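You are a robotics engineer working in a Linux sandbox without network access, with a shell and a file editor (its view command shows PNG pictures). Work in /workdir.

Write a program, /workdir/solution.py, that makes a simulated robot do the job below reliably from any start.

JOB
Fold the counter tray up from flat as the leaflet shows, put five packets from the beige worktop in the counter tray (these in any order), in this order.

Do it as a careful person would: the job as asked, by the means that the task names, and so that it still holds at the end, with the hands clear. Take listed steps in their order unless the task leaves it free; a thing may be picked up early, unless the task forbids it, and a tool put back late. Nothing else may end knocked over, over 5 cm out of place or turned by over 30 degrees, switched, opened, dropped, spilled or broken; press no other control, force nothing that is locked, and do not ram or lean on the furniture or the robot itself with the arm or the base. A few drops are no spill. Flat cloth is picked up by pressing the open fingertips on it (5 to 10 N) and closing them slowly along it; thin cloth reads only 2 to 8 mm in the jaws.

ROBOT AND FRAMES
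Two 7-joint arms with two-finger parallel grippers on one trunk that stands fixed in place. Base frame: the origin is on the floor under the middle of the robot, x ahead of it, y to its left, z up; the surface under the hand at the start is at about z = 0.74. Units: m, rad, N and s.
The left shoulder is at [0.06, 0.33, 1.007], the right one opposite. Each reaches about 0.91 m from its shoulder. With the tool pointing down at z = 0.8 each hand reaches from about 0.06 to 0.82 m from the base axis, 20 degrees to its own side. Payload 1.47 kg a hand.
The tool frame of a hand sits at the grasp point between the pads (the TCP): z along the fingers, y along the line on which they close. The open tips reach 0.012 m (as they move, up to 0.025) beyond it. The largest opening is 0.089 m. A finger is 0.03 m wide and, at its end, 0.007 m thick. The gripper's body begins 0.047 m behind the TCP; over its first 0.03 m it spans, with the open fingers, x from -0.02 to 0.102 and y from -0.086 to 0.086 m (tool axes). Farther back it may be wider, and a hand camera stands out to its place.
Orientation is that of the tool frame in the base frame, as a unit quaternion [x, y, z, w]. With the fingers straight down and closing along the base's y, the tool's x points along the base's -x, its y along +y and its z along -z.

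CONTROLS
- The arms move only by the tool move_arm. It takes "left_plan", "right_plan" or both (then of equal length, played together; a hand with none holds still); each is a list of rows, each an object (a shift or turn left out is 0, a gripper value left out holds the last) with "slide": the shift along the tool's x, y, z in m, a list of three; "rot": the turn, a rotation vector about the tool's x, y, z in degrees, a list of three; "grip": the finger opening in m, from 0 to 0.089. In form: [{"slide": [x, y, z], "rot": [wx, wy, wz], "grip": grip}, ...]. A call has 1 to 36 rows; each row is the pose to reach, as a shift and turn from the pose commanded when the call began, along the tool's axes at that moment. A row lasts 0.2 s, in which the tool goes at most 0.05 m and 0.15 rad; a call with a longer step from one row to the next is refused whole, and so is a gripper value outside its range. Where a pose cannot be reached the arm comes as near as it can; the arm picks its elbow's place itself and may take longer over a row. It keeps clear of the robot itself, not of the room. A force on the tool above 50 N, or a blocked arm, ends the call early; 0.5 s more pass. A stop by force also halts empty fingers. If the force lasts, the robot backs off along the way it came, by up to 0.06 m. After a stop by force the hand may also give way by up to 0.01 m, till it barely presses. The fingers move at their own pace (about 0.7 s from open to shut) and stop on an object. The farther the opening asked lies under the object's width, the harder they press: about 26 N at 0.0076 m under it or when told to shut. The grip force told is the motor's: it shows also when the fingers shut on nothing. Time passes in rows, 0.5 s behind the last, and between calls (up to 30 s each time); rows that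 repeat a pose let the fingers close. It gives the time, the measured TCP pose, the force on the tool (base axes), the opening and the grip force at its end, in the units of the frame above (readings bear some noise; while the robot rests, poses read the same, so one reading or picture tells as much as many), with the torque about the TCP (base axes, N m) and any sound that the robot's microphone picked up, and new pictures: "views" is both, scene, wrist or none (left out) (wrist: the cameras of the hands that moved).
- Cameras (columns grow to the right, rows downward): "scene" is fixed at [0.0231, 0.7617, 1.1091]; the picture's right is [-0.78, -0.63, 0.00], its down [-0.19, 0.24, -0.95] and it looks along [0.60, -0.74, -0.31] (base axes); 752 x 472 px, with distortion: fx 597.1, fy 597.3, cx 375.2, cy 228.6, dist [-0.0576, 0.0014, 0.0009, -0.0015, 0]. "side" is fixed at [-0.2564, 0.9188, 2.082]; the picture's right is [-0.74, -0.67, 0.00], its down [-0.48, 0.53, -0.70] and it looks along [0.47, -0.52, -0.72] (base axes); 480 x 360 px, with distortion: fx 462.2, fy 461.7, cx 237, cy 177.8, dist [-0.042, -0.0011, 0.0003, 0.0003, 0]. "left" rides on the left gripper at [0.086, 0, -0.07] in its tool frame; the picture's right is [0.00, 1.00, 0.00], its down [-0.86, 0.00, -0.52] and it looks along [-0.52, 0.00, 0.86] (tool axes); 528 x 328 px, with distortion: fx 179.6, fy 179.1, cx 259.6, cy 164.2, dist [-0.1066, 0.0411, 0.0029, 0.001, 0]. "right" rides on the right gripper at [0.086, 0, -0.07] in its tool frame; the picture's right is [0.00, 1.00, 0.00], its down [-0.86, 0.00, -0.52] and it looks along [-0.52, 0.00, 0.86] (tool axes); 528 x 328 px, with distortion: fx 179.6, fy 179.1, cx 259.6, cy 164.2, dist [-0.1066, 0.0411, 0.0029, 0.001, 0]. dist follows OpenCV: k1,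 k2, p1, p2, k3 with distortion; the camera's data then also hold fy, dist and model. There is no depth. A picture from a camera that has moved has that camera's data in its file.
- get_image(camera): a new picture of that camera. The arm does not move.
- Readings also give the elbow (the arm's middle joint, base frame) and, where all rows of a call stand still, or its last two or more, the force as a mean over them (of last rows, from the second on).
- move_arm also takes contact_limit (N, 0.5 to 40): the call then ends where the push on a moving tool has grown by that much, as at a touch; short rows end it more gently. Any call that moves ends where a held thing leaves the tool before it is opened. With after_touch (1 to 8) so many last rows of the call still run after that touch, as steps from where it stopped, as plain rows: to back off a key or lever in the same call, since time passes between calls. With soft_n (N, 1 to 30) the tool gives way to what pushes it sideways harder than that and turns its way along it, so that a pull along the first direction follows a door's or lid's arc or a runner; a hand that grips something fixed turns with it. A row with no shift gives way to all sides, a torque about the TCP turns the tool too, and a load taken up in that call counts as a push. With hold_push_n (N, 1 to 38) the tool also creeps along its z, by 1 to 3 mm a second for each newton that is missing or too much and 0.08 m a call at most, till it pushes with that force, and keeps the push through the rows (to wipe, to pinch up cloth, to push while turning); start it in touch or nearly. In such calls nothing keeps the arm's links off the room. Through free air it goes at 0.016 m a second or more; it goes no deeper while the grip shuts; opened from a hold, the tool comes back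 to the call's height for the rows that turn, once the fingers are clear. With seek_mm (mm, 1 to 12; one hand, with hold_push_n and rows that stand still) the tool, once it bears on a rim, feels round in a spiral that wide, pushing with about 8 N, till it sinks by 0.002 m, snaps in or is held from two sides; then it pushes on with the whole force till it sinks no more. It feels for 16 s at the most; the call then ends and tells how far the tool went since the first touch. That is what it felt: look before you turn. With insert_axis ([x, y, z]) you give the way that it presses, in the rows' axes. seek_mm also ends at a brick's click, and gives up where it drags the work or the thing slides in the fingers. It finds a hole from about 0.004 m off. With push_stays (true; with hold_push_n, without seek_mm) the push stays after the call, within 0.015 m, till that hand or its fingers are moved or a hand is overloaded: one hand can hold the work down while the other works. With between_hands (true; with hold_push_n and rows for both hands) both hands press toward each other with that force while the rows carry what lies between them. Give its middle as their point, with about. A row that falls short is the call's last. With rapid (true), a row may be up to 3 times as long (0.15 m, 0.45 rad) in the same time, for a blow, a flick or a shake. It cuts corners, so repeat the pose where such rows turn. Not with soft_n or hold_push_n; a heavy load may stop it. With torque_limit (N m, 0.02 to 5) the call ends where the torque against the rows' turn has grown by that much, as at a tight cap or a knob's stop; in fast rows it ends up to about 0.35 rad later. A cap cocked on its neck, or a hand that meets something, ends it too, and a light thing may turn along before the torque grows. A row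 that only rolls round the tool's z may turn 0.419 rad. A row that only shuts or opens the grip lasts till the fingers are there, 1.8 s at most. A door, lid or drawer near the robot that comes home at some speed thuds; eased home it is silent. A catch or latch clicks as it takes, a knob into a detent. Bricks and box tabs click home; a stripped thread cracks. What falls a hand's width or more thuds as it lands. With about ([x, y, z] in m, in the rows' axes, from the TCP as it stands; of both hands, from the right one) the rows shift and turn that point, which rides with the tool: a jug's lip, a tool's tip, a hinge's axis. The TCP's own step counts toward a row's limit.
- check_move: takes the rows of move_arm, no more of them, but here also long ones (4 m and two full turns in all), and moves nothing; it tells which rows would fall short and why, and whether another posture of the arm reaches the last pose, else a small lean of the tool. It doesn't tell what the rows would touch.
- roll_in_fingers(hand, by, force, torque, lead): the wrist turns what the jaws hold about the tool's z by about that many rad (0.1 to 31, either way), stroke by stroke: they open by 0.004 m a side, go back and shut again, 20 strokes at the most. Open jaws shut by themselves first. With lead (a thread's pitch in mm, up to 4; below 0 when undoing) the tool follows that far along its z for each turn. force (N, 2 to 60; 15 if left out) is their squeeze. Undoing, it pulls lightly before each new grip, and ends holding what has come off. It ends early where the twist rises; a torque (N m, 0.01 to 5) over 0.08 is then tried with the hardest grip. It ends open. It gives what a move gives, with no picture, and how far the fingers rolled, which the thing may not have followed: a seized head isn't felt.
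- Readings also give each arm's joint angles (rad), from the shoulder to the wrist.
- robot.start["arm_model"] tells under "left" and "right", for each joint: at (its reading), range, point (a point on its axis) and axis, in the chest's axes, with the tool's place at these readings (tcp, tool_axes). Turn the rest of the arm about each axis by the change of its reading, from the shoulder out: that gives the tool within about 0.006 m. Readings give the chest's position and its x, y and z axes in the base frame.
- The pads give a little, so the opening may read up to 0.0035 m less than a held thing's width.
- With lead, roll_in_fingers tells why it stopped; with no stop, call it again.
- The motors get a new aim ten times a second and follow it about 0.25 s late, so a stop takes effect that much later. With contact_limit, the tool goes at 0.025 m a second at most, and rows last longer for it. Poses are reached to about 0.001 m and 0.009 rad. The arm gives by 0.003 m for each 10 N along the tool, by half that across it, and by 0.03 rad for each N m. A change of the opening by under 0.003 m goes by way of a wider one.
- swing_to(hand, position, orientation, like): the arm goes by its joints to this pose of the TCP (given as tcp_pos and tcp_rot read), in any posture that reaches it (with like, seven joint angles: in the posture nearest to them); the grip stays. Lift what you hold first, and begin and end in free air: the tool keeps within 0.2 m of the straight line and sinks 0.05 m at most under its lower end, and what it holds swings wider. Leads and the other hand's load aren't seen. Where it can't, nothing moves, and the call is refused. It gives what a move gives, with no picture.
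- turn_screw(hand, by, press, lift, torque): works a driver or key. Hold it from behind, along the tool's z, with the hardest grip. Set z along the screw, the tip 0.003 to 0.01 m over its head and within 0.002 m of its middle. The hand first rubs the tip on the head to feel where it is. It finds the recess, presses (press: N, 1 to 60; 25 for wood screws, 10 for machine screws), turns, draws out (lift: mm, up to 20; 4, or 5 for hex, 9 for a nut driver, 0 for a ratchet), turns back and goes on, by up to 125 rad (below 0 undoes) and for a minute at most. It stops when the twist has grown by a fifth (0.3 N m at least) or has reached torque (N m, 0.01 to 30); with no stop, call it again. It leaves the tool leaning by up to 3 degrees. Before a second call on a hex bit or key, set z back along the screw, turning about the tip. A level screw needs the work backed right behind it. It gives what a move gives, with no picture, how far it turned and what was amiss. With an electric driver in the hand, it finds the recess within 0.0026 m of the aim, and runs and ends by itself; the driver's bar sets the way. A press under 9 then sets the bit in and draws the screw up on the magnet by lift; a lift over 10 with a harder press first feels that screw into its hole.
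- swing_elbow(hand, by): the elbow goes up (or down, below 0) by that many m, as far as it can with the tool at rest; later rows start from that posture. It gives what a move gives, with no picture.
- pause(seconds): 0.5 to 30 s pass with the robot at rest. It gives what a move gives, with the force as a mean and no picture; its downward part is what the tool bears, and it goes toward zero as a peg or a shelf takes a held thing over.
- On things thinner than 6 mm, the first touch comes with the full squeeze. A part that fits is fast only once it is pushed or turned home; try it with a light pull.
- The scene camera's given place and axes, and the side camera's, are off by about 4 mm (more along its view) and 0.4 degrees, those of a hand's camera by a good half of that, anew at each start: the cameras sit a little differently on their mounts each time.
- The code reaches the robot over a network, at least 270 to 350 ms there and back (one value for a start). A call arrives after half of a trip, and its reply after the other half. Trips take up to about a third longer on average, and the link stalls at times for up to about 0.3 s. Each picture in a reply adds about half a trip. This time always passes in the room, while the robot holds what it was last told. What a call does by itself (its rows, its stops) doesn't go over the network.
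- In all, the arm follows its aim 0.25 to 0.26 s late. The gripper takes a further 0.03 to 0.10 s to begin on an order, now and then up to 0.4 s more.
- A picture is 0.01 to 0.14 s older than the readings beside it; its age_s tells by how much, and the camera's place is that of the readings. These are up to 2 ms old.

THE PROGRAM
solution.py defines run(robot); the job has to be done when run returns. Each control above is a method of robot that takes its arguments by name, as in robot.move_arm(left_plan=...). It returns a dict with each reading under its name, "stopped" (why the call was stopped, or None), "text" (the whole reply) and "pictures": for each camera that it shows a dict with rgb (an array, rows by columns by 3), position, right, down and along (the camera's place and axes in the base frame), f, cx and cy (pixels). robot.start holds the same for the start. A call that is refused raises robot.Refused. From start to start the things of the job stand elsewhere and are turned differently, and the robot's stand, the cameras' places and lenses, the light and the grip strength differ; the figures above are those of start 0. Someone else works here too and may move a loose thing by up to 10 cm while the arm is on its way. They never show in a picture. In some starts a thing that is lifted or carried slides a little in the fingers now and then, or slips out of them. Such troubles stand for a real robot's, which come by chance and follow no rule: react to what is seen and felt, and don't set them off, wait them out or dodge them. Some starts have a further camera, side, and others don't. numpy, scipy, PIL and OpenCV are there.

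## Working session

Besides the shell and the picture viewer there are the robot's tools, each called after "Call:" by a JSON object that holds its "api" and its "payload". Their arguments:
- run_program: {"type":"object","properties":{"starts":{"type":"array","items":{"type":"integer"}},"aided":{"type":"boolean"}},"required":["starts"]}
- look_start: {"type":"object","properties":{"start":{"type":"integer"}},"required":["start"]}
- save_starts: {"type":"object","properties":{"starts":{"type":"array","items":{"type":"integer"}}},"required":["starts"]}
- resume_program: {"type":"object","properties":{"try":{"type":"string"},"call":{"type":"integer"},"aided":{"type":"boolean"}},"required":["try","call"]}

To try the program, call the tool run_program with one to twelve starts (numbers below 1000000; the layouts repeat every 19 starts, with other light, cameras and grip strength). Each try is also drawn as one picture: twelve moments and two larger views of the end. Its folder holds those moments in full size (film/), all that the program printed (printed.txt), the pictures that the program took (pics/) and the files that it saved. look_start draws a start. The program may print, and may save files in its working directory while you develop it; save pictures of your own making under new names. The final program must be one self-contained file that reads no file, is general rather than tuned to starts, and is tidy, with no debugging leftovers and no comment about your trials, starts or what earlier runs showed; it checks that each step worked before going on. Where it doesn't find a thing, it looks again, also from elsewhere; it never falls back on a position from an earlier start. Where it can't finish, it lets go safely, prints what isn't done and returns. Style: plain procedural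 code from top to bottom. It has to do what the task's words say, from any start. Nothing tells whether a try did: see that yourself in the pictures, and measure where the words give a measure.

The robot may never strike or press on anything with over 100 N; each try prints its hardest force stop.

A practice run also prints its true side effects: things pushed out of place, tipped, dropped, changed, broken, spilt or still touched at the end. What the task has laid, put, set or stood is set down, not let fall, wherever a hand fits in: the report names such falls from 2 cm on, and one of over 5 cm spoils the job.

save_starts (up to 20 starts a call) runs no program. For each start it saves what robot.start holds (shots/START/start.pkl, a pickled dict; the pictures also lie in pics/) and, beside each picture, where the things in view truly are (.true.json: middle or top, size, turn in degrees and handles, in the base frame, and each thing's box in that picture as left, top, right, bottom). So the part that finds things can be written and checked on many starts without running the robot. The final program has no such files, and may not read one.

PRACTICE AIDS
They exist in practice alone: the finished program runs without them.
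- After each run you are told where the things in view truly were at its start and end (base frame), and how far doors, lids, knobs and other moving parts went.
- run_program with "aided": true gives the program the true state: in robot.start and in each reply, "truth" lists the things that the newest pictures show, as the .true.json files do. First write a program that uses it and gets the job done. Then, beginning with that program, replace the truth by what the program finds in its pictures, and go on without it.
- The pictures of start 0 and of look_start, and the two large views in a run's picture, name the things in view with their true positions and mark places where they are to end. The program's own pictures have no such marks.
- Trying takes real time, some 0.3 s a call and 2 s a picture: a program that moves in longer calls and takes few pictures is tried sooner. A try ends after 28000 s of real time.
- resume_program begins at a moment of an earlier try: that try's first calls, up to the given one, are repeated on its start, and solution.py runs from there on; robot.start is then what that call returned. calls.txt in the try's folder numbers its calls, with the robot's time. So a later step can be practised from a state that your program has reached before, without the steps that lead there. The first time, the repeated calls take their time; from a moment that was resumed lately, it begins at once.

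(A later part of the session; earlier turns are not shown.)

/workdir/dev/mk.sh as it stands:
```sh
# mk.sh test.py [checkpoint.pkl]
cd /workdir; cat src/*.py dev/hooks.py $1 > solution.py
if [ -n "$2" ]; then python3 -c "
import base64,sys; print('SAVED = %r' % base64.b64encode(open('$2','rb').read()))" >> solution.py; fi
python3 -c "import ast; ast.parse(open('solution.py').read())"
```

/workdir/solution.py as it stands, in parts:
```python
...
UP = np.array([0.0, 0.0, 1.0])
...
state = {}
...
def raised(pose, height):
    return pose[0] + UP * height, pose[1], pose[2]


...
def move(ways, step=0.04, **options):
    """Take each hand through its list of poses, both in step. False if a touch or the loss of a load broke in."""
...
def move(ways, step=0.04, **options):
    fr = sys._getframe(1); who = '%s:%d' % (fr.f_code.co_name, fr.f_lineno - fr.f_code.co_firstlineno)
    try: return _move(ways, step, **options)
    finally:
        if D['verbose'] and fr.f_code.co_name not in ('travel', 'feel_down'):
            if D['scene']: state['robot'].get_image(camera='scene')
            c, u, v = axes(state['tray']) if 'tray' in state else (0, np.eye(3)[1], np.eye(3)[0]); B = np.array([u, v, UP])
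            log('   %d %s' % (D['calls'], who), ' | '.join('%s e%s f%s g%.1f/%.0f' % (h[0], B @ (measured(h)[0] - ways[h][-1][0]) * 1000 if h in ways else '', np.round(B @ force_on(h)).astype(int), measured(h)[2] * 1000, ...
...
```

```bash
cd /workdir; cat src/6_packets.py
```

```text
# ---------------------------------------------------------------- packets, and room to work

GRASP_HEIGHT, GRASP_OPENING, CARRY = 0.031, 0.062, 0.105
# The openings that hold a packet lightly, across it and by its ends. A hard grip can crush it.
SQUEEZE, END_SQUEEZE = 0.0335, 0.070
FINGER_BOX, FLOOR = ((0.015, PACKET_WIDTH / 2 + 0.012),), ((HALF_LENGTH - 0.004, HALF_WIDTH),)
# Packets lie crosswise in the tray and in a zigzag, which leaves room for the fingers: places from its middle.
ZIGZAG = np.array([(0.028 * (-1) ** abs(i), 0.048 * i, np.pi / 2) for i in range(-2, 3)])


def box_points(box):
    return place_grid((0, 0, 0), (*box, 0), (box[0] / 3, box[1] / 3, 1))


def hand_for(place):
    return "left" if place[1] > state["tray"][1] else "right"


def step_aside(hand):
    travel({hand: lookout(hand, 0.19, 0.26)})


def grasp_at(hand, place, heading=-45):
    """The pose that closes across a packet, with the camera nearest that heading. Far off, the wrist leans back."""
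    c, u, _ = axes(place)
    camera = min((u, -u), key=lambda way: abs(heading_of(hand, pointing_down(way)) - heading))
    home = (SHOULDER * (1, SIDE[hand], 1) - c) * (1, 1, 0)
    for lean in range(0, 36, 5):
        pose = c + UP * GRASP_HEIGHT, leaning(home, lean) @ pointing_down(camera), GRASP_OPENING
        if stretch(hand, raised(pose, CRUISE - GRASP_HEIGHT)) < REACH:
            break
    lowest = np.abs(pose[1][2]) @ (0.015, GRASP_OPENING / 2 + 0.007, tip_length(GRASP_OPENING))
    return raised(pose, max(lowest + 0.003 - GRASP_HEIGHT, 0))


def is_far(place):
    return grasp_at(hand_for(place), place)[1][2, 2] > -0.99


def by_its_ends(place):
    """Whether a packet lies so near a wall or another packet that the fingers have more room at its ends."""
    outside = np.sign(clearance(state["tray"], axes(place)[0], FLOOR))
    others = [other for other in state["packets"] + state["inside"] if np.linalg.norm((other - place)[:2]) > 0.025]

    def finger_room(*box):
        points = in_base(place, box_points(box))
        return min([(outside * clearance(state["tray"], points, FLOOR)).min() - 0.012]
                   + [clearance(other, points, PACKET_BOX).min() + 0.008 for other in others])

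    return finger_room(0.015, 0.039) < min(0, finger_room(0.052, 0.015) - 0.004)


def holding(hand):
    return hand in state["taken"] and measured(hand)[2] > state["aim"][hand][2] and state["reply"][hand + "_gripper_force"] > 2


def find_again(hand, place):
    """Look at a packet on the worktop from right above it."""
    for _ in range(4):
        travel({hand: raised(grasp_at(hand, place), CRUISE - GRASP_HEIGHT)})
        views = look([hand])
        found = find_packets(views, place[:2], (0.025, 0.025), 1)
        if not found:
            break
        shift, place = np.linalg.norm((found[0] - place)[:2]), found[0]
        if shift < 0.015:
            return place
    raise Failed("a packet was not where it had been seen")


def pick(hand, place):
    """Grip the packet at that place. Gives the pose that does."""
    grasp, squeeze = grasp_at(hand, place), SQUEEZE
    if by_its_ends(place):
        grasp, squeeze = opened(grasp_at(hand, place + (0, 0, np.pi / 2)), 0.089), END_SQUEEZE
    travel({hand: raised(grasp, 0.06)})
    lower({hand: grasp})
    move({hand: [opened(grasp, squeeze)] * 2})
    state["taken"] = {hand: grasp}
    if not holding(hand):
        raise Failed("the fingers closed on no packet")
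    return grasp


def set_down(hand, goal, slack=0.018):
    """Carry the held packet to the goal, lower it till it bears on something, and let go."""
    goal = opened(goal, state["aim"][hand][2])
    travel({hand: raised(goal, CARRY - GRASP_HEIGHT)}, CARRY)
    if holding(hand):
        move({hand: [raised(goal, -0.005)]}, 0.005, contact_limit=3)
    if not holding(hand):
        raise Failed("a packet slipped out of the fingers")
    if measured(hand)[0][2] > goal[0][2] + slack:
        raise Failed("a packet met something on its way down")
    release = opened(measured(hand), min(measured(hand)[2] + 0.0095, 0.089))
    move({hand: [release] * 2})
    state["taken"] = {}
    move({hand: [raised(release, CRUISE - GRASP_HEIGHT)]}, 0.02)


def in_the_way(packet, places):
    """Whether a packet lies where the blank slides through these places, or where the hands fold it at the last."""
    hull = packet_parts([packet])[0]
    return clearance(places[-1], hull, WORKSPACE).min() < 0 or any(clearance(place, hull, BLANK + FLANKS).min() < 0.008 for place in places)


def park(index, places):
    """Move a packet to the nearest free spot within easy reach that is out of the tray's way."""
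    packet = state["packets"][index]
    hand = hand_for(packet)
    spots = place_grid(packet, (0.3, 0.3, 0), (0.015, 0.015, 1))
    good = (room("to_edge", spots) > 0.06) & (room("to_back", spots) > 0.08) & (spots[:, 1] * SIDE[hand] > 0.05)
    good &= np.hypot(spots[:, 0] - SHOULDER[0], np.abs(spots[:, 1]) - SHOULDER[1]) < REACH - 0.04
    for other in state["packets"][:index] + state["packets"][index + 1:]:
        good &= np.linalg.norm((spots - other)[:, :2], axis=1) > 0.095
    spots = sorted(spots[good], key=lambda spot: np.linalg.norm(spot - packet))
    nudges = [(0.015 * a, 0.015 * b, 0) for a, b in CORNERS]
    spot = next((spot for spot in spots if not any(in_the_way(spot + nudge, places) for nudge in nudges)), None)
    if spot is None:
        raise Failed("there was no free spot for a packet")
    packet = find_again(hand, packet)
    grasp = pick(hand, packet)
    set_down(hand, (grasp[0] + np.r_[(spot - packet)[:2], 0], *grasp[1:]))
    state["packets"][index] = np.r_[spot[:2], packet[2]]
    travel({hand: lookout(hand)})


def shortfall(places, back):
    """By how much each place misses what the next folds need, with that hand at the far wall: at most 0 is good."""
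    def at(*points):
        return in_base(places, [(u, v, 0) for u, v in points])[..., :2]

    def overreach(hand, u, v):
        return np.hypot(np.linalg.norm(at((u * SIDE[hand], v))[:, 0] - SHOULDER[:2] * (1, SIDE[hand]), axis=1), 0.1) - REACH

    if min(state["folds"]["wall", side] for side in (1, -1)) < 60:
        borne = at((0, -0.145), (0.153, -0.09), (-0.153, -0.09), (0.285, 0), (-0.285, 0))
        arm = at((0, 0.13))[:, 0] - SHOULDER[:2] * (1, SIDE[back])
        past_other_arm = (places[:, 2] - np.arctan2(arm[:, 1], arm[:, 0])) * SIDE[back]
        needs = [overreach(back, 0.018, 0.168), 0.22 * (0.545 - past_other_arm), 0.45 - places[:, 0]]
    else:
        borne = at((0.153, -0.105), (-0.153, -0.105), (0.285, -0.02), (-0.285, -0.02))
        needs = [overreach(hand, 0.16, 0.13) for hand in HANDS] + [0.43 - places[:, 0]]
    tall = at(*[(u, 0.129) for u in np.linspace(-0.22, 0.22, 7)], (0.26, 0.07), (-0.26, 0.07))
    return np.max(needs + [0.005 - room("to_edge", borne).min(axis=1), 0.06 - room("to_back", tall).min(axis=1),
                           np.abs(places[:, 1]) - 0.15, 0.2 * (np.abs(places[:, 2]) - 0.45)], axis=0)


def working_place():
    """The nearest place where the tray can be folded, and the hand for its far wall there."""
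    for hand in HANDS:
        if shortfall(state["tray"][None], hand)[0] + state["margin"] <= 0:
            return state["tray"], hand
    places = place_grid((0.55, 0, 0), (0.12, 0.15, 0.45), (0.005, 0.01, 0.025))
    effort = np.linalg.norm((places - state["tray"]) * (1, 1, 0.25), axis=1)
    cost = np.array([effort + 20 * np.maximum(shortfall(places, hand) + state["margin"] + 0.015, 0) for hand in HANDS])
    hand, best = np.unravel_index(np.argmin(cost), cost.shape)
    return places[best], HANDS[hand]


def slide_tray(goal):
    """Take the card lightly between two pads at its ends and slide it to the goal."""
    for lean in range(0, 25, 4):
        if max(stretch(hand, end_pose(hand, (at_ends(hand)[2], 0), 4.5, side=-lean)) for hand in HANDS) < REACH - 0.01:
            break
    pose = flank(at_ends, dict.fromkeys(HANDS, -lean))
    move({hand: [pose(hand, 0.008, 0, (0, 1)), pose(hand, 0, 0, (5, 1))] for hand in HANDS}, 0.004)
    for state["tray"] in np.linspace(state["tray"], goal, 4)[1:]:
        move({hand: [pose(hand, 0, 0.0005, (5, 0))] for hand in HANDS}, 0.008)
    move({hand: [pose(hand, 0.008, 0.001), pose(hand, 0.008, 0.07)] for hand in HANDS})
    locate_tray()


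def make_room():
    """Bring the tray to where both hands can fold it, with no packet in the way."""
    for _ in range(3):
        goal, state["back"] = working_place()
        places = np.linspace(state["tray"], goal, 8)
        for index, packet in enumerate(state["packets"]):
            if in_the_way(packet, places):
                park(index, places)
        locate_tray()
        if np.linalg.norm((goal - state["tray"]) * (1, 1, 0.25)) < 0.012:
            return
        slide_tray(goal)


def from_tray(slot):
    """A place that is given from the tray's middle, in the base frame."""
    return np.r_[in_base(state["tray"], [(slot[1], slot[0], 0)])[0, :2], state["tray"][2] + slot[2]]


def plan_slots():
    """Places from the tray's middle, from right to left, for the packets that are not yet in it, and how crowded they are."""
    count = PACKET_COUNT - len(state["inside"])
    spots = place_grid((0, 0, 0), (0.028, 0.096, 0), (0.007, 0.008, 1))
    slots = np.vstack([spots, spots + (0, 0, np.pi / 2)])
    places = np.array([from_tray(slot) for slot in slots])
    points = in_base(places, np.vstack([box_points(box) for box in PACKET_BOX + FINGER_BOX]))

    def overlap(place, boxes):
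        return np.maximum(0.002 - clearance(place, points, boxes), 0).sum(axis=1)

    def cost(plan):
        return alone[plan].sum() + np.triu(paired[plan][:, plan], 1).sum()

    alone = 0.01 * np.linalg.norm((slots[:, None] - ZIGZAG) * (1, 1, 0.01), axis=2).min(axis=1)
    alone += sum(overlap(place, PACKET_BOX) for place in state["inside"])
    paired = np.array([overlap(place, PACKET_BOX + FINGER_BOX) for place in places])
    paired = (paired + paired.T) / 2
    plans = [list(np.argsort(alone)[:count])] + np.random.default_rng(0).integers(len(slots), size=(300, count)).tolist()
    for plan in plans:
        for _ in range(4 * count):
            plan.pop(0)
            plan.append(np.argmin(alone + paired[plan].sum(axis=0)))
    plan = min(plans, key=cost)
    return sorted(slots[plan], key=lambda slot: slot[1]), cost(plan)


def lay_flat(packet):
    """Brush over a packet in the tray, just above the rim. If it leans on a wall, it tips over to where there is room."""
    def room_ahead(place):
        points = in_base(place, box_points((PACKET_WIDTH / 2, 0.025)) + (0, 0.06, 0))
        return min([-clearance(state["tray"], points, FLOOR).max()]
                   + [clearance(other, points, PACKET_BOX).min() for other in state["inside"] if other is not packet])

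    place = max(place_grid(packet, (0, 0, np.pi), (1, 1, np.pi / 12)), key=room_ahead)
    hand, way = hand_for(packet), axes(place)[2]
    position, rotation, _ = raised(grasp_at(hand, place), WALL + 0.004)
    start, end = ((position + way * along, rotation, 0.0) for along in (-0.055, 0.035))
    step_aside(OTHER[hand])
    travel({hand: raised(start, 0.04)})
    lower({hand: start})
    move({hand: [end]}, 0.005, contact_limit=4)
    move({hand: [raised(state["aim"][hand], 0.04)]})


def straighten():
    """Take the packet that lies most askew in the tray to a place where it leaves room for the rest."""
    askew = [min(np.linalg.norm((from_tray(slot) - packet)[:2]) for slot in ZIGZAG) for packet in state["inside"]]
    packet = state["inside"].pop(np.argmax(askew))
    goal = min((from_tray(slot) for slot in plan_slots()[0]), key=lambda place: np.linalg.norm((place - packet)[:2]))
    hand = hand_for(packet)
    step_aside(OTHER[hand])
    turned = np.pi / 2 * by_its_ends(packet)
    pick(hand, packet)
    set_down(hand, grasp_at(hand, goal + (0, 0, turned)))
    state["inside"].append(goal)


def stow(hand, packet, slot):
    """Put a packet in the tray."""
    step_aside(OTHER[hand])
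    packet = find_again(hand, packet)
    if by_its_ends(packet):
        raise Failed("there was no room to grip a packet")
    pick(hand, packet)
    travel({hand: opened(raised(grasp_at(hand, from_tray(slot)), CARRY - GRASP_HEIGHT + CARD), SQUEEZE)}, CARRY)
    if holding(hand):
        confirm_tray(HANDS)
    set_down(hand, raised(grasp_at(hand, from_tray(slot)), CARD))


def fill_tray():
    """Stow the packets from the tray's middle outward, so that none is carried over another, and count them."""
    at_a_wall = [packet for packet in state["inside"] if clearance(state["tray"], axes(packet)[0], FLOOR) > -PACKET_LENGTH / 2]
    for packet in at_a_wall:
        lay_flat(packet)
    if at_a_wall:
        take_stock()
    for index, packet in enumerate(state["packets"]):
        if is_far(packet) or by_its_ends(packet):
            park(index, [state["tray"]])
    if state["packets"] and plan_slots()[1] > 0.05:
        straighten()
    slots = plan_slots()[0] if state["packets"] else []
    state["packets"].sort(key=lambda packet: abs(packet[1] - state["tray"][1]))
    while state["packets"]:
        hand = hand_for(state["packets"][0])
        count = sum(hand_for(packet) == hand for packet in state["packets"])
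        stow(hand, state["packets"][0], slots.pop(count - 1 if hand == "right" else -count))
        state["packets"].pop(0)
    locate_tray()
    look_inside()
    if len(state["inside"]) < PACKET_COUNT:
        raise Failed(f"only {len(state['inside'])} packets were seen in the tray")
```

```bash
cd /workdir; ls runs | tail -8; ls runs/151_start213 runs/151_start213/film; cat dev/drops.sh; tail -60 runs/151_start213/printed.txt; tail -50 runs/151_start213/log.txt | cut -c1-220
```

```text
147_start112
147_start118
147_start210
147_start213
148_start213
149_start213
150_start213
151_start213
runs/151_start213:
calls.txt
cp_553.pkl
film
film.png
log.txt
pics
printed.txt
solution.py

runs/151_start213/film:
00_852s.png
01_864s.png
02_912s.png
03_962s.png
04_998s.png
05_1012s.png
06_1077s.png
07_1114s.png
08_1130s.png
09_1146s.png
10_1223s.png
11_1238s.png
cd /workdir; (cat dev/t8.py; echo "DROPS = $1") > tmp/t8x.py; sh dev/mk.sh tmp/t8x.py runs/147_start213/cp_337.pkl
TRUE dropped (124, 60, 70) (u115 v45 z31 yaw-90 tilt32) (u-47 v-33 z23 yaw-90 tilt0)
TRUE before lay (u112 v52) (u115 v45 z31 yaw-90 tilt32) (u-47 v-33 z23 yaw-90 tilt0)
TRUE after lay (u115 v45 z31 yaw-90 tilt32) (u-47 v-33 z23 yaw-90 tilt0)
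TRUE dropped (-122, 63, 90) (u115 v45 z31 yaw-90 tilt32) (u-47 v-33 z23 yaw-90 tilt0) (u-122 v47 z32 yaw-90 tilt45)
TRUE before lay (u113 v52) (u115 v45 z31 yaw-90 tilt32) (u-47 v-33 z23 yaw-90 tilt0) (u-122 v47 z32 yaw-90 tilt45)
TRUE after lay (u115 v45 z31 yaw-90 tilt32) (u-47 v-33 z23 yaw-90 tilt0) (u-122 v47 z32 yaw-90 tilt45)
TRUE before lay (u-121 v55) (u115 v45 z31 yaw-90 tilt32) (u-47 v-33 z23 yaw-90 tilt0) (u-122 v47 z32 yaw-90 tilt45)
TRUE after lay (u115 v45 z31 yaw-90 tilt32) (u-47 v-33 z23 yaw-90 tilt0) (u-122 v47 z32 yaw-90 tilt45)
TRUE dropped (135, -10, 0) (u120 v-11 z39 yaw-1 tilt71) (u115 v45 z31 yaw-90 tilt32) (u-47 v-33 z23 yaw-90 tilt0) (u-122 v47 z32 yaw-90 tilt45)
TRUE before lay (u112 v53) (u120 v-11 z39 yaw-1 tilt71) (u115 v45 z31 yaw-90 tilt32) (u-47 v-33 z23 yaw-90 tilt0) (u-122 v47 z32 yaw-90 tilt45)
TRUE after lay (u120 v-11 z39 yaw-1 tilt71) (u115 v45 z31 yaw-90 tilt32) (u-47 v-33 z23 yaw-90 tilt0) (u-122 v47 z32 yaw-90 tilt45)
TRUE before lay (u-121 v56) (u120 v-11 z39 yaw-1 tilt71) (u115 v45 z31 yaw-90 tilt32) (u-47 v-33 z23 yaw-90 tilt0) (u-122 v47 z32 yaw-90 tilt45)
TRUE after lay (u120 v-11 z39 yaw-1 tilt71) (u115 v45 z31 yaw-90 tilt32) (u-47 v-33 z23 yaw-90 tilt0) (u-122 v47 z32 yaw-90 tilt45)
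TRUE before lay (u130 v-29) (u120 v-11 z39 yaw-1 tilt71) (u115 v45 z31 yaw-90 tilt32) (u-47 v-33 z23 yaw-90 tilt0) (u-122 v47 z32 yaw-90 tilt45)
TRUE after lay (u120 v-11 z39 yaw0 tilt71) (u115 v45 z31 yaw-90 tilt32) (u-47 v-33 z23 yaw-90 tilt0) (u-122 v47 z32 yaw-90 tilt45)
done
TRUE end (u120 v-11 z39 yaw0 tilt71) (u115 v45 z31 yaw-90 tilt32) (u-47 v-33 z23 yaw-90 tilt0) (u-122 v47 z32 yaw-90 tilt45) (u49 v-27 z23 yaw-90 tilt0)
TRUE after lay 436 (u115 v45 z31 yaw-90 tilt32) (u-47 v-33 z23 yaw-90 tilt0) (u-122 v47 z32 yaw-90 tilt45)
  located 441 [525 -12 -15] err [-0.9  0.6 -0.5] share 1.00 sd [0.7 0.5 0.2] wall-1=86 wall1=86 || W 87 86 | L E 90 90 F 90 94 85 | R E 90 90 F 89 91 88
  inside 3 [ 0 -1 -1] [ 7 -4 -8] [  7  -1 -14]
  stock 3 [537 350  27] [443 363  -7]
  slots 0.000 [28  0 90] [-28  48  90]
  slots 0.000 [28  0 90] [-28  48  90]
   461 lower:2 l e[0.6 0.6 0.4] f[0 -1 0] g62.2/0 
   462 pick:7 l e[0.6 0.8 0.8] f[0 0 1] g38.2/13 
   464 drop:10 l e[0.9 -1. -0.6] f[-1 0 -2] g54.4/0 
   465 drop:11 l e[1.9 0.4 0.5] f[1 0 -1] g54.4/0 
TRUE dropped (135, -10, 0) 466 (u120 v-11 z39 yaw-1 tilt71) (u115 v45 z31 yaw-90 tilt32) (u-47 v-33 z23 yaw-90 tilt0) (u-122 v47 z32 yaw-90 tilt45)
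FAILED 466 test drop [('fill_tray', 1335), ('stow', 1580)] W 87 86 | L E 90 90 F 90 94 85 | R E 90 90 F 89 91 88
   now W 87 86 | L E 90 90 F 90 94 85 | R E 90 90 F 89 91 88
   468 let_go:14 l e[2. 0.9 0.8] f[0 0 -1] g54.4/0 
   469 let_go:14 r e[-0.7 1.3 -0.2] f[0 0 0] g56.3/0 
  located 473 [525 -12 -15] err [-0.9  0.7 -0.5] share 1.00 sd [0.7 0.4 0.2] wall-1=86 wall1=86 || W 87 86 | L E 90 90 F 90 94 85 | R E 90 90 F 89 91 88
  inside 4 [ 0 -1 -1] [ 7 -4 -7] [  7  -1 -14] [-14  15  40]
  stock 4 [443 363  -7]
TRUE before lay (u112 v53) 491 (u120 v-11 z39 yaw-1 tilt71) (u115 v45 z31 yaw-90 tilt32) (u-47 v-33 z23 yaw-90 tilt0) (u-122 v47 z32 yaw-90 tilt45)
   494 lower:2 l e[0.2 -0.4 -0.4] f[0 1 0] g0.1/22 
   495 lay_flat:14 l e[-0.6 1. -0.5] f[-1 0 0] g0.1/22 
   496 lay_flat:15 l e[-0.6 1.4 -0.8] f[0 1 0] g0.1/22 
TRUE after lay 497 (u120 v-11 z39 yaw-1 tilt71) (u115 v45 z31 yaw-90 tilt32) (u-47 v-33 z23 yaw-90 tilt0) (u-122 v47 z32 yaw-90 tilt45)
TRUE before lay (u-121 v56) 498 (u120 v-11 z39 yaw-1 tilt71) (u115 v45 z31 yaw-90 tilt32) (u-47 v-33 z23 yaw-90 tilt0) (u-122 v47 z32 yaw-90 tilt45)
   501 lower:2 r e[-0.2 -0.1 -0.1] f[0 0 0] g0.0/23 
   502 lay_flat:14 r e[1.1 0. -0.5] f[0 0 0] g0.0/23 
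   503 lay_flat:15 r e[0.1 -1.5 -2.2] f[0 0 -1] g0.0/22 
TRUE after lay 504 (u120 v-11 z39 yaw-1 tilt71) (u115 v45 z31 yaw-90 tilt32) (u-47 v-33 z23 yaw-90 tilt0) (u-122 v47 z32 yaw-90 tilt45)
TRUE before lay (u130 v-29) 505 (u120 v-11 z39 yaw-1 tilt71) (u115 v45 z31 yaw-90 tilt32) (u-47 v-33 z23 yaw-90 tilt0) (u-122 v47 z32 yaw-90 tilt45)
   508 lower:2 l e[-0.7 -1.6 -0.2] f[-1 1 0] g0.0/23 
      STOP 509 stopped in row 13 (left hand): the force on the tool changed by as much as was asked; the commanded pose now lies on the row's lin
   509 lay_flat:14 l e[33.5 3.5 1. ] f[1 -1 3] g0.0/23 
   510 lay_flat:15 l e[2.3 0.6 -0.7] f[0 0 0] g0.0/23 
TRUE after lay 511 (u120 v-11 z39 yaw0 tilt71) (u115 v45 z31 yaw-90 tilt32) (u-47 v-33 z23 yaw-90 tilt0) (u-122 v47 z32 yaw-90 tilt45)
  located 515 [525 -12 -16] err [-0.9  1.2 -0.5] share 1.00 sd [0.7 0.5 0.2] wall-1=86 wall1=85 || W 87 86 | L E 90 90 F 90 94 85 | R E 90 90 F 89 91 88
  inside 4 [1 1 0] [ 7 -4 -6] [ 6  0 10] [-23   7 -71]
  stock 4 [443 363  -7]
  slots 0.000 [-28  48  90]
  slots 0.000 [-28  48  90]
   536 lower:2 l e[-2.3 0.2 -1. ] f[0 0 0] g61.8/0 
   537 pick:7 l e[-1.9 -0.2 -0.8] f[0 0 1] g38.6/13 
  confirmed err [-1.6 -1.1 -0.6] share 0.99 sd [0.6 0.3 0.2]
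      STOP 543 stopped in row 16 (left hand): the force on the tool changed by as much as was asked; the commanded pose now lies on the row's lin
   543 set_down:5 l e[1.7 -1.3 3.9] f[0 0 0] g38.6/13 
   544 set_down:11 l e[-0.1 0.1 0.2] f[1 0 0] g48.5/0 
   545 set_down:13 l e[-2.3 0.3 0.6] f[0 0 0] g48.5/0 
  located 549 [525 -12 -15] err [-0.8  0.8 -0.5] share 1.00 sd [0.7 0.5 0.2] wall-1=86 wall1=86 || W 87 86 | L E 90 90 F 90 94 85 | R E 90 90 F 89 91 88
  inside 5 [ 0 -1  0] [ 1  2 -1] [ 5 -3 -8] [ 6  0 10] [-2  2 56]
== fill_tray W 87 86 | L E 90 90 F 90 94 85 | R E 90 90 F 89 91 88 call 553 t=1236
TRUE end 554 (u120 v-11 z39 yaw0 tilt71) (u115 v45 z31 yaw-90 tilt32) (u-47 v-33 z23 yaw-90 tilt0) (u-122 v47 z32 yaw-90 tilt45) (u49 v-27 z23 yaw-90 tilt0)
```

```bash
cd /workdir; cat src/1_head.py src/7_main.py
```

```text
"""Fold the counter tray up from flat and put the five packets in it.

A place is (x, y, yaw) on the worktop. The tray's u runs along its length to the robot's left,
its v across it, away from the robot. A pose is (position, rotation matrix, finger opening).
"""
import contextlib
import re

import cv2
import numpy as np
from scipy import ndimage
from scipy.spatial.transform import Rotation

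HANDS = ("left", "right")
SIDE = {"left": 1, "right": -1}
OTHER = {"left": "right", "right": "left"}
UP = np.array([0.0, 0.0, 1.0])
CORNERS = (1, 1), (1, -1), (-1, -1), (-1, 1)

# The arms: the left shoulder, the wrist's distance behind the TCP and its reach (m), each joint's give
# (rad for each N m), the stiffness along the tool (N/m) and the TCP's height over the worktop on its travels (m).
SHOULDER, WRIST, REACH = np.array([0.06, 0.33, 1.007]), 0.247, 0.705
JOINT_GIVE = np.array([0.75, 1.75, 1.3, 0.75, 4.4, 4.4, 7.0]) / 1000
STIFFNESS, PAD_GIVE = 7000, 0.00013
CRUISE, GRIP_STEP = 0.125, 0.0032

# The tray's blank (m), measured from its middle and from crease to crease.
CARD = 0.003
HALF_LENGTH, HALF_WIDTH = 0.153, 0.0765
WALL, EAR_HINGE, EAR = 0.0525, 0.150, 0.070
FLAP = "outer", "top", "inner"
OUTER, TOP, INNER = 0.0532, 0.007, 0.0496
FLAP_EDGE = HALF_LENGTH + OUTER + TOP + INNER
PACKET_COUNT = 5
PACKET_LENGTH, PACKET_WIDTH, PACKET_HEIGHT = 0.076, 0.044, 0.040
PACKET_BOX = ((PACKET_LENGTH / 2, PACKET_WIDTH / 2),)

state = {}


class Failed(Exception):
    """A step did not work, even when it was tried again."""


# ---------------------------------------------------------------- geometry

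def unit(v):
    return np.asarray(v, float) / np.linalg.norm(v)


def turn(axis, degrees):
    return Rotation.from_rotvec(unit(axis) * np.radians(degrees)).as_matrix()


def heading_2d(degrees):
    return np.array([np.cos(np.radians(degrees)), np.sin(np.radians(degrees))])


def axes(place):
    """The middle of a place on the worktop, and its u and v."""
    c, s = np.cos(place[2]), np.sin(place[2])
    return np.array([place[0], place[1], state["table"]]), np.array([-s, c, 0.0]), np.array([c, s, 0.0])


def in_base(places, points):
    """Points given as (u, v, height) at a place, or at each of many places, in the base frame."""
    x, y, yaw = np.moveaxis(np.asarray(places)[..., None], -2, 0)
    u, v, height = np.asarray(points, float).T
    c, s = np.cos(yaw), np.sin(yaw)
    return np.stack(np.broadcast_arrays(x - s * u + c * v, y + c * u + s * v, state["table"] + height), axis=-1)


def clearance(place, points, boxes):
    """How far points lie outside boxes that are given as half sizes (u, v) round a place; below 0 inside."""
    c, u, v = axes(place)
    along, across = np.abs((points - c) @ u), np.abs((points - c) @ v)
    return np.min([np.maximum(along - a, across - b) for a, b in boxes], axis=0)


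def place_grid(middle, reach, step):
    lines = [m + np.arange(-round(r / s), round(r / s) + 1) * s for m, r, s in zip(middle, reach, step)]
    return np.stack(np.meshgrid(*lines, indexing="ij"), axis=-1).reshape(-1, 3)


def flap_line(outer, top, inner):
    """The creases and the edge of an end flap as (u, height), with its creases at these angles."""
    steps = [[HALF_LENGTH, CARD / 2], OUTER * heading_2d(outer), TOP * heading_2d(outer + top),
             INNER * heading_2d(outer + top + inner)]
    return np.cumsum(steps, axis=0)


def wall_points(side, angle, points):
    """Points (u, up the wall, off its inner face) of the long wall on that side of v, as (u, v, height)."""
    c, s = heading_2d(angle)
    u, up, off = np.asarray(points, float).T
    return np.column_stack([u, side * (HALF_WIDTH + up * c - off * s), CARD / 2 + up * s + off * c])


def ear_points(side, end, wall, angle, points):
    """Points (from the ear's crease, up the wall) of an ear, as (u, v, height)."""
    c, s = heading_2d(angle)
    return wall_points(side, wall, [(end * (EAR_HINGE + r * c), up, r * s) for r, up in points])


def tray_panels(folds):
    """The tray's panels as lists of corners (u, v, height)."""
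    panels = [np.array([(a * HALF_LENGTH, b * HALF_WIDTH, CARD / 2) for a, b in CORNERS])]
    ear = [(0, 0.003), (EAR - 0.005, 0.004), (EAR, 0.010), (EAR, 0.032), (0.046, 0.0475), (0, 0.0495)]
    for side in (1, -1):
        wall = folds["wall", side]
        panels.append(wall_points(side, wall, [(EAR_HINGE, 0, 0), (EAR_HINGE, WALL, 0), (-EAR_HINGE, WALL, 0), (-EAR_HINGE, 0, 0)]))
        panels += [ear_points(side, end, wall, folds["ear", side, end], ear) for end in (1, -1)]
    for end in (1, -1):
        line = flap_line(*[folds[crease, end] for crease in FLAP])
        for i, (near, far) in enumerate(((HALF_WIDTH, HALF_WIDTH), (0.072, 0.072), (0.072, 0.070))):
            corners = ((i, near), (i + 1, far), (i + 1, -far), (i, -near))
            panels.append(np.array([(end * line[k, 0], v, line[k, 1]) for k, v in corners]))
    return panels


def packet_hull():
    """Points (u, v, height) on a packet that lies along u: a round body with a flat seal at each end."""
    ring = [heading_2d(a) for a in range(0, 360, 30)]
    ring = [np.sign(d) * np.abs(d) ** 0.75 for d in ring]
    body = [(end * 0.021, d[0] * PACKET_WIDTH / 2, (1 + d[1]) * PACKET_HEIGHT / 2) for end in (1, -1) for d in ring]
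    seals = [(end * PACKET_LENGTH / 2, side * PACKET_WIDTH / 2, PACKET_HEIGHT / 2) for end in (1, -1) for side in (1, -1)]
    return np.array(body + seals)



# ---------------------------------------------------------------- the job

def begin(robot):
    folds = {("wall", side): 0.0 for side in (1, -1)}
    folds.update({("ear", side, end): 0.0 for side in (1, -1) for end in (1, -1)})
    folds.update({(crease, end): 0.0 for crease in FLAP for end in (1, -1)})
    state.update(robot=robot, reply=robot.start, table=0.74, mount={hand: np.zeros(6) for hand in HANDS},
                 beige={}, folds=folds, packets=[], inside=[], taken={}, clicks=0, tabs={1: 0, -1: 0}, margin=0.0)
    state["aim"] = {hand: measured(hand) for hand in HANDS}


def let_go():
    """Ease every push, put a held packet back where it lay, and lift both hands clear."""
    for hand in HANDS:
        with contextlib.suppress(Failed):
            position, rotation, opening = measured(hand)
            if np.linalg.norm(force_on(hand)) > 4:
                move({hand: [(position + unit(force_on(hand)) * 0.004, rotation, state["aim"][hand][2])]})
            if holding(hand):
                set_down(hand, state["taken"][hand], CARRY)
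            elif opening > CARD and state["reply"][hand + "_gripper_force"] > 3:
                move({hand: [opened(state["aim"][hand], opening + 0.015)] * 2})
    state["taken"] = {}
    for hand in HANDS:
        with contextlib.suppress(Failed):
            move({hand: [raised(state["aim"][hand], max(state["table"] + CRUISE - measured(hand)[0][2], 0))]}, 0.02)


def persist(step, arguments, tries):
    """Do a step. Where it fails, let go, look at everything anew, clear the way and try again."""
    for attempt in range(tries):
        try:
            if attempt and step is not survey:
                take_stock()
            if attempt and step not in (survey, make_room, fill_tray):
                make_room()
            return step(*arguments)
        except Failed:
            let_go()
            if attempt == tries - 1:
                raise


def run(robot):
    begin(robot)
    steps = (("find the tray", survey, (), 1),
             ("make room", make_room, (), 6),
             ("fold the long walls up", fold_walls, (), 6),
             ("bring the ends within reach", make_room, (), 6),
             ("fold the left ears in", fold_ears, ("left",), 6),
             ("fold the right ears in", fold_ears, ("right",), 6),
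             ("roll the left end over and lock it", fold_end, ("left",), 6),
             ("roll the right end over and lock it", fold_end, ("right",), 6),
             ("put five packets in the tray", fill_tray, (), 12))
    for i, (_, step, arguments, tries) in enumerate(steps):
        try:
            persist(step, arguments, tries)
        except Failed as failure:
            print(f"Stopped: {failure}. Not done: {'; '.join(left[0] for left in steps[i:])}.")
            return
    with contextlib.suppress(Failed):
        travel({hand: lookout(hand, 0.25, 0.26) for hand in HANDS})
    print("The tray is folded and locked, and five packets lie in it.")
```

```bash
cd /workdir; cat src/3_motion.py src/4_survey.py
```

```text
# ---------------------------------------------------------------- moving

def measured(hand):
    reply = state["reply"]
    rotation = Rotation.from_quat(reply[hand + "_tcp_rot"]).as_matrix()
    return np.array(reply[hand + "_tcp_pos"]), rotation, reply[hand + "_finger_gap"]


def force_on(hand):
    return np.array(state["reply"][hand + "_contact_force"])


def tip_length(opening):
    """How far the fingertips reach beyond the TCP."""
    return np.sqrt(0.0549 ** 2 - (opening / 2 - 0.0093) ** 2) - 0.0297


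def pointing_down(camera):
    """The tool with its fingers straight down and its camera on that side."""
    x = unit([camera[0], camera[1], 0])
    return np.column_stack([x, np.cross(-UP, x), -UP])


def leaning(way, degrees):
    """The turn that tips the wrist that way."""
    return turn(np.cross(UP, way), degrees)


def tips_at(point, rotation, opening=0.0):
    """The pose with that point midway between the fingertips."""
    return point - rotation[:, 2] * tip_length(opening), rotation, opening


def pad_at(point, rotation, opening, way):
    """The pose in which the pad of the finger that is farther that way ends at the point."""
    return tips_at(point - rotation[:, 1] * np.sign(rotation[:, 1] @ way) * opening / 2, rotation, opening)


def raised(pose, height):
    return pose[0] + UP * height, pose[1], pose[2]


def opened(pose, opening):
    return pose[0], pose[1], opening


def stretch(hand, pose):
    """How far the wrist is from the shoulder."""
    return np.linalg.norm(pose[0] - WRIST * pose[1][:, 2] - SHOULDER * (1, SIDE[hand], 1), axis=-1)


def within_reach(hand, pose):
    """The pose, drawn toward the shoulder as far as the arm needs."""
    home = unit((SHOULDER * (1, SIDE[hand], 1) - pose[0]) * (1, 1, 0))
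    return pose[0] + home * 1.1 * max(stretch(hand, pose) - REACH + 0.02, 0), pose[1], pose[2]


def jacobian(hand):
    model = state["robot"].start["arm_model"][hand]
    rotation, shift, points, joint_axes = np.eye(3), np.zeros(3), [], []
    for point, axis, at, now in zip(model["point"], model["axis"], model["at"], state["reply"][hand + "_joint angles"]):
        points.append(rotation @ point + shift)
        joint_axes.append(unit(rotation @ axis))
        joint = Rotation.from_rotvec(joint_axes[-1] * (now - at)).as_matrix()
        rotation, shift = joint @ rotation, joint @ (shift - points[-1]) + points[-1]
    return np.vstack([np.cross(joint_axes, rotation @ model["tcp"] + shift - points).T, np.transpose(joint_axes)])


def braced(hand, pose, force, at=None, torque=np.zeros(3)):
    """The pose to ask for so that the yielding arm stands at pose while the force acts on it at that point."""
    J = jacobian(hand)
    torque = torque if at is None else np.cross(at - pose[0], force)
    give = J @ (JOINT_GIVE * (J.T @ np.r_[force, torque]))
    return pose[0] - give[:3], Rotation.from_rotvec(-give[3:]).as_matrix() @ pose[1], pose[2]


def angle_between(a, b):
    return Rotation.from_matrix(a[1].T @ b[1]).magnitude()


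def between(a, b, share):
    rotation = Rotation.from_rotvec(Rotation.from_matrix(a[1].T @ b[1]).as_rotvec() * share).as_matrix()
    return a[0] + share * (b[0] - a[0]), a[1] @ rotation, a[2] + share * (b[2] - a[2])


def short_rows(goals, step):
    """The way from the hands' aims through the goals, cut into rows that the arms accept."""
    rows = []
    for a, b in zip([state["aim"]] + goals, goals):
        count = max(max(np.linalg.norm(b[hand][0] - a[hand][0]) / step, angle_between(a[hand], b[hand]) / 0.14) for hand in b)
        count = max(int(np.ceil(count - 1e-6)), 1)
        rows += [{hand: between(a[hand], b[hand], (i + 1) / count) for hand in b} for i in range(count)]
    return rows


def plan_for(hand, rows):
    """The rows as move_arm takes them. The opening goes in steps that the fingers take without a detour."""
    position, rotation, opening = state["aim"][hand]
    plan, final = [], rows[-1][hand][2]
    for goal in (row[hand] for row in rows):
        plan.append({"slide": (rotation.T @ (goal[0] - position)).tolist(),
                     "rot": Rotation.from_matrix(rotation.T @ goal[1]).as_rotvec(degrees=True).tolist()})
        grip = final if abs(final - goal[2]) < GRIP_STEP else goal[2]
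        if abs(grip - opening) > (GRIP_STEP if len(plan) < len(rows) else 1e-6):
            plan[-1]["grip"] = opening = float(np.clip(grip, 0, 0.089))
    return plan


def take_reply(reply):
    state["reply"] = reply
    state["clicks"] += str(reply.get("heard")).count("click")


def move(ways, step=0.04, **options):
    """Take each hand through its list of poses, both in step. False if a touch or the loss of a load broke in."""
    count = max(len(way) for way in ways.values())
    rows = [{hand: way[min(i, len(way) - 1)] for hand, way in ways.items()} for i in range(count)]
    kept, short = True, False
    while rows:
        rows = short_rows(rows, step)
        done = min(len(rows), 36)
        plans = {hand + "_plan": plan_for(hand, rows[:done]) for hand in ways}
        try:
            take_reply(state["robot"].move_arm(views="none", **plans, **options))
        except state["robot"].Refused as refusal:
            raise Failed(f"a move was refused ({refusal})")
        stopped, hindered = state["reply"]["stopped"], "out of reach" in state["reply"]["text"]
        if stopped:
            done = int((re.findall(r"row (\d+)", stopped) + [done])[0])
        misses = []
        for hand in ways:
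            asked = rows[done - 1][hand]
            felt = braced(hand, measured(hand), force_on(hand), torque=state["reply"][hand + "_torque"])
            misses.append(max(np.linalg.norm(felt[0] - asked[0]), angle_between(felt, asked) / 10))
            load = max(np.linalg.norm(force_on(hand)) - 2.5, 0)
            astray = misses[-1] > 0.003 + 0.0004 * load and (hindered or not load)
            state["aim"][hand] = opened(felt, asked[2]) if stopped or astray or "hold_push_n" in options else asked
        if stopped and "as much as was asked" in stopped:
            return False
        if stopped and "left the tool" not in stopped:
            raise Failed(stopped)
        again, short = short, done == len(rows) and max(misses) > 0.01 and hindered
        if short and again:
            state["margin"] += 0.01
            raise Failed("a pose was out of reach")
        kept = kept and not stopped
        rows = rows[done:] or (rows[-1:] if stopped or short else [])
    return kept


def wait(seconds):
    for _ in range(int(np.ceil(seconds / 30))):
        take_reply(state["robot"].pause(seconds=min(seconds, 30)))


def heading_of(hand, rotation):
    """Where the camera stands: 0 is away from the robot, 90 toward the other hand. The wrist turns from -140 to 220."""
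    return (140 - SIDE[hand] * np.degrees(np.arctan2(rotation[1, 0], rotation[0, 0]))) % 360 - 140


def wound_heading(hand):
    """The hand's heading now, with the whole turns that its last joint tells of."""
    heading = heading_of(hand, measured(hand)[1])
    return heading - 360 * round((heading + np.degrees(state["reply"][hand + "_joint angles"][6])) / 360)


def unwind(hand):
    """With the upper arm upright, the first and third joints can wind up against each other. Undo that in place."""
    first, second, third, *rest = state["reply"][hand + "_joint angles"]
    if abs(third) > 0.8:
        position, rotation, _ = state["aim"][hand]
        orientation = Rotation.from_matrix(rotation).as_quat().tolist()
        like = [first + third, float(second * np.cos(third)), 0.0, *rest]
        with contextlib.suppress(state["robot"].Refused):
            take_reply(state["robot"].swing_to(hand=hand, position=position.tolist(), orientation=orientation, like=like))


def travel(goals, height=CRUISE):
    """Take the hands up, over everything on the worktop and down to their goals."""
    ways = {}
    for hand, goal in goals.items():
        now = opened(measured(hand), state["aim"][hand][2])
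        a, b = (raised(pose, max(state["table"] + height - pose[0][2], 0)) for pose in (now, goal))
        if np.linalg.norm((goal[0] - now[0])[:2]) < 0.02 and angle_between(now, goal) < 0.2:
            a = b = now
        spin = SIDE[hand] * (wound_heading(hand) - heading_of(hand, goal[1]))
        rest = Rotation.from_matrix(goal[1] @ (turn(UP, spin) @ now[1]).T).as_rotvec()
        shares = np.linspace(0, 1, 4) if a is not now or abs(spin) > 90 else []
        ways[hand] = [now] * 2 * int(np.linalg.norm(force_on(hand)) > 4)
        ways[hand] += [(a[0] + t * (b[0] - a[0]), Rotation.from_rotvec(rest * t).as_matrix() @ turn(UP, spin * t) @ now[1],
                        now[2] + t * (goal[2] - now[2])) for t in shares] + [goal]
    kept = move(ways)
    if any(np.linalg.norm(state["aim"][hand][0] - goal[0]) > 1e-6 for hand, goal in goals.items()):
        kept = move({hand: [goal] for hand, goal in goals.items()}) and kept
    return kept


def lower(goals):
    """Take the hands down slowly to goals where they should meet nothing."""
    if not move({hand: [goal] for hand, goal in goals.items()}, 0.01, contact_limit=6):
        raise Failed("something was in the hand's way")


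def feel_down(poses):
    """Lower the hands to poses in which they should just touch. Gives how much higher each one does."""
    heights, found = dict.fromkeys(poses, 0.003), {}
    while len(found) < len(poses):
        move({hand: [raised(pose, found.get(hand, heights[hand]))] for hand, pose in poses.items()}, 0.01)
        for hand in set(poses) - set(found):
            if force_on(hand)[2] > 2.5:
                found[hand] = heights[hand] + force_on(hand)[2] / STIFFNESS
            elif heights[hand] < -0.008:
                raise Failed("the fingers felt nothing under them")
            heights[hand] -= 0.0015
    return found

# ---------------------------------------------------------------- finding the things

MAP_STEP = 0.005
WORKTOP = (0.58, 0), (0.34, 0.68)
STANDS = (0, 0.23, 0.2), (0.08, 0.34, 0.2), (0.06, 0.2, 0.28)
# Boxes round the tray's middle as half sizes (u, v): what the flat blank covers, and what the folding hands need.
BLANK = (FLAP_EDGE + 0.004, HALF_WIDTH), (EAR_HINGE + EAR, HALF_WIDTH + WALL)
FLANKS = ((0.305, 0.02),)
WORKSPACE = (0.325, 0.028), (0.275, 0.085), (0.24, 0.155), (0.05, 0.2)


def look(hands=HANDS):
    return [make_view(hand, state["robot"].get_image(camera=hand)["pictures"][hand]) for hand in hands]


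def look_around(ahead, apart, height):
    """Pictures of the worktop to all sides, from two points that are that far ahead of the tray and to its sides."""
    x, y = np.clip(state["tray"][0] - 0.03, 0.42, 0.52) + ahead, np.clip(state["tray"][1], -0.1, 0.1)
    views = []
    for camera in (150, 75, 0, -90):
        travel({hand: (np.array([x, y + side * apart, state["table"] + height]), pointing_down(heading_2d(-side * camera)), PAD_OPENING)
                for hand, side in SIDE.items()})
        views += look()
    return views


def map_worktop(views):
    """Note how far each spot of the worktop is from its edge, and from what stands at its back."""
    grid = worktop_grid(MAP_STEP)
    votes = sum(sample(view["ground"], project(view, grid)) > 0.5 for view in views)
    # A pale finger pad can pass for worktop in one picture, so near the front edge two have to agree.
    bare = votes >= np.where(grid[..., 0] < state["tray"][0] - 0.05, 2, 1)
    labels = ndimage.label(ndimage.binary_opening(bare, iterations=2))[0]
    covered = clearance(state["tray"], grid, BLANK) < 0.01
    bare = np.isin(labels, labels[ndimage.binary_dilation(covered, iterations=2)]) & (labels > 0)
    top = np.zeros(bare.shape, np.uint8)
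    cv2.fillConvexPoly(top, cv2.convexHull(np.argwhere(bare)[:, ::-1].astype(np.int32)), 1)
    for packet in state["packets"]:
        covered |= clearance(packet, grid, PACKET_BOX) < 0.025
    free = ndimage.binary_fill_holes(ndimage.binary_closing(bare | covered)) & (top > 0)
    state["to_edge"] = ndimage.distance_transform_edt(top) * MAP_STEP
    state["to_back"] = ndimage.distance_transform_edt(free | (grid[..., 0] < state["tray"][0] + 0.05)) * MAP_STEP


def room(name, points):
    cells = (points[..., :2] - worktop_grid(MAP_STEP)[0, 0, :2]) / MAP_STEP
    return ndimage.map_coordinates(state[name], np.moveaxis(cells, -1, 0), order=1)


def survey():
    """Find the flat tray, the errors of the cameras' mounts, the packets and the free worktop."""
    first = [make_view(hand, state["robot"].start["pictures"][hand]) for hand in HANDS]
    state["tray"] = search_tray(first, (0.58, 0, 0), (0.2, 0.3, 1.5))
    for i, stand in enumerate(STANDS):
        views = look_around(*stand)
        state["tray"] = search_tray(views, state["tray"], (0.14 + 0.08 * i, 0.14 + 0.08 * i, 0.5 + 0.5 * i))
        state["packets"] = find_packets(views, *WORKTOP, PACKET_COUNT)
        found = fit_tray(views, state["tray"], mounts=True)
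        if found:
            state["tray"] = found[0]
            state["packets"] = find_packets(views, *WORKTOP, PACKET_COUNT)
            if len(state["packets"]) == PACKET_COUNT or stand == STANDS[-1]:
                return map_worktop(views)
    raise Failed("the flat tray was not found")


def lookout(hand, height=0.17, along=0.17, across=0.0):
    """A pose over the hand's end of the tray from which its camera sees all of it."""
    c, u, v = axes(state["tray"])
    point = c + (u * along + v * across) * SIDE[hand] + UP * height
    return within_reach(hand, (point, pointing_down(u * SIDE[hand]), PAD_OPENING))


def look_inside():
    """Find the packets in the tray from right above it."""
    c, u, v = axes(state["tray"])
    travel({hand: within_reach(hand, (c + u * side * 0.125 - v * 0.04 + UP * 0.14, pointing_down(v), PAD_OPENING))
            for hand, side in SIDE.items()})
    state["inside"] = find_inside(look())


def locate_tray(free=()):
    """Find the tray anew, with the angles of its raised walls and of the creases named in free."""
    free = sorted({*free, *[("wall", side) for side in (1, -1) if state["folds"]["wall", side] > 5]}, reverse=True)
    believed = state["folds"]
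    for i, height in enumerate((0.17, 0.22, 0.27)):
        travel({hand: lookout(hand, height, across=np.copysign(0.06, state["tray"][2]) * (-1) ** i) for hand in HANDS})
        for hand in HANDS:
            unwind(hand)
        views = look()
        state["folds"] = dict(believed)
        place = search_tray(views, state["tray"], (0.14 + 0.04 * i, 0.14 + 0.04 * i, 0.6 + 0.4 * i))
        for _ in range(2):
            place, *_ = fit_outline(views, lambda x: tray_parts(x, state["folds"]), place, (0.02, 0.02, 0.1), packet_parts(state["packets"]))
            scan_folds(views, place, free)
        found = fit_tray(views, place, free)
        if found:
            state["tray"] = found[0]
            state["folds"].update(found[1])
            return
    state["folds"] = believed
    raise Failed("the tray was not found")


def confirm_tray(hands):
    """Look once more just before a touch, from higher up if need be, and follow a small shift of the tray."""
    poses = {hand: state["aim"][hand] for hand in hands}
    found = plain = fit_tray(look(hands), state["tray"])
    if not plain:
        move({hand: [within_reach(hand, raised(pose, 0.06))] for hand, pose in poses.items()})
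        found = fit_tray(look(hands), state["tray"])
    if not found or np.abs((found[0] - state["tray"]) * (1, 1, 0.15)).max() > 0.015:
        raise Failed("the tray was not where it had been seen")
    if not plain:
        move({hand: [pose] for hand, pose in poses.items()})
    state["tray"] = found[0]


def is_locked(end):
    return state["tabs"][end] >= 2


def take_stock():
    """Find the tray, the angles of its creases and every packet anew."""
    free = [("wall", 1), ("wall", -1)]
    for end in (1, -1):
        ears = [("ear", 1, end), ("ear", -1, end)]
        if not is_locked(end):
            free += ears + [(crease, end) for crease in FLAP if max(state["folds"][ear] for ear in ears) > 45]
    locate_tray(free)
    if is_locked(1) and is_locked(-1):
        look_inside()
    missing = PACKET_COUNT - len(state["inside"])
    state["packets"] = []
    for stand in STANDS:
        if len(state["packets"]) < missing:
            found = find_packets(look_around(*stand), *WORKTOP, missing)
            state["packets"] += [a for a in found if all(np.linalg.norm((a - b)[:2]) > 0.03 for b in state["packets"])]
    del state["packets"][missing:]
```

```bash
cd /workdir; cat dev/t8.py; python3 - <<'PY'
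p='src/6_packets.py'
s=open(p).read()
old='''    move({hand: [end]}, 0.005, contact_limit=4)
    move({hand: [raised(state["aim"][hand], 0.04)]})
'''
new='''    move({hand: [end]}, 0.005, contact_limit=2.5)
    # The packet rises as it comes upright, so the fingers go on uphill.
    move({hand: [(state["aim"][hand][0] + way * 0.04 + UP * 0.02, rotation, 0.0)]}, 0.005, contact_limit=4)
'''
assert old in s
open(p,'w').write(s.replace(old,new))
PY
sh dev/drops.sh "[(135,-10,0),(-135,10,0),(0,60,90,40,0.02)]"; grep -n "DROPS" solution.py
```

```text
D['dump'] = False; D['dump_inside'] = False
def true_packets(tag):
    seen = []
    for cam in ('scene',):
        r = state['robot'].get_image(camera=cam)
        c, u, v = axes(_pl(D['truth']['counter tray']))
        for t in r['truth']:
            if t['name'] == 'packet':
                d = np.array(t['centre']) - c
                if abs(d @ u) < 0.22 and abs(d @ v) < 0.15: seen.append('(u%.0f v%.0f z%.0f yaw%.0f tilt%s)' % (1000 * d @ u, 1000 * d @ v, 1000 * d[2], np.degrees(_wrap(_pl(t)[2] - state['tray'][2])), t['tilt']))
    log('TRUE', tag, D['calls'], *seen); print('TRUE', tag, *seen)
_lay_flat = lay_flat
def lay_flat(packet):
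    c, u, v = axes(state['tray']); d = np.r_[packet[:2], c[2]] - c
    true_packets('before lay (u%.0f v%.0f)' % (1000 * d @ u, 1000 * d @ v)); _lay_flat(packet); true_packets('after lay')

def drop(hand):
    u, v, yaw, *tilt = DROPS.pop(0)
    pose = opened(raised(grasp_at(hand, from_tray((v / 1000, u / 1000, np.radians(yaw)))), CARRY - GRASP_HEIGHT - 0.008), state['aim'][hand][2])
    if tilt:
        place = from_tray((v / 1000, u / 1000, np.radians(yaw))); c, along, _ = axes(place)
        inward = along * np.sign(along @ (axes(state['tray'])[0] - c))
        R = leaning(inward, tilt[0]) @ pose[1]
        pose = (c + UP * tilt[1] / 1000 - R[:, 2] * 0.011, R, pose[2])
        travel({hand: raised(pose, 0.05)}, CARRY + 0.03); move({hand: [pose]}, 0.005, contact_limit=3); pose = state['aim'][hand]
    else: travel({hand: pose}, CARRY)
    move({hand: [opened(pose, 0.055)] * 3}); state['taken'] = {}
    move({hand: [opened(raised(pose, 0.06), 0.055)]})
    true_packets('dropped %s' % ((u, v, yaw),))
_stow = stow
def stow(hand, packet, slot):
    if DROPS and DROPS[0] is None: DROPS.pop(0)
    elif DROPS:
        step_aside(OTHER[hand]); pick(hand, find_again(hand, packet)); drop(hand); raise Failed('test drop')
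    _stow(hand, packet, slot)
def run(robot):
    begin(robot); state['done_steps'] = 0
    state['aim'] = {h: measured(h) for h in HANDS}
    state['robot'].get_image(camera='scene'); state['tray'] = _pl(D['truth']['counter tray'])
    try:
        if state['reply']['left_gripper_force'] > 3:
            state['aim']['left'] = opened(state['aim']['left'], 0.03); drop('left')
        take_stock()
        persist(fill_tray, (), 12)
        print('done')
    except Failed as e: print('FAILED', e)
    true_packets('end')
1565:    u, v, yaw, *tilt = DROPS.pop(0)
1579:    if DROPS and DROPS[0] is None: DROPS.pop(0)
1580:    elif DROPS:
1595:DROPS = [(135,-10,0),(-135,10,0),(0,60,90,40,0.02)]
```

```bash
cd /workdir; sh dev/drops.sh "[(135,-10,0),(-137,10,0),(10,66,90)]"; grep -n "^DROPS" solution.py
```

```text
1595:DROPS = [(135,-10,0),(-137,10,0),(10,66,90)]
```

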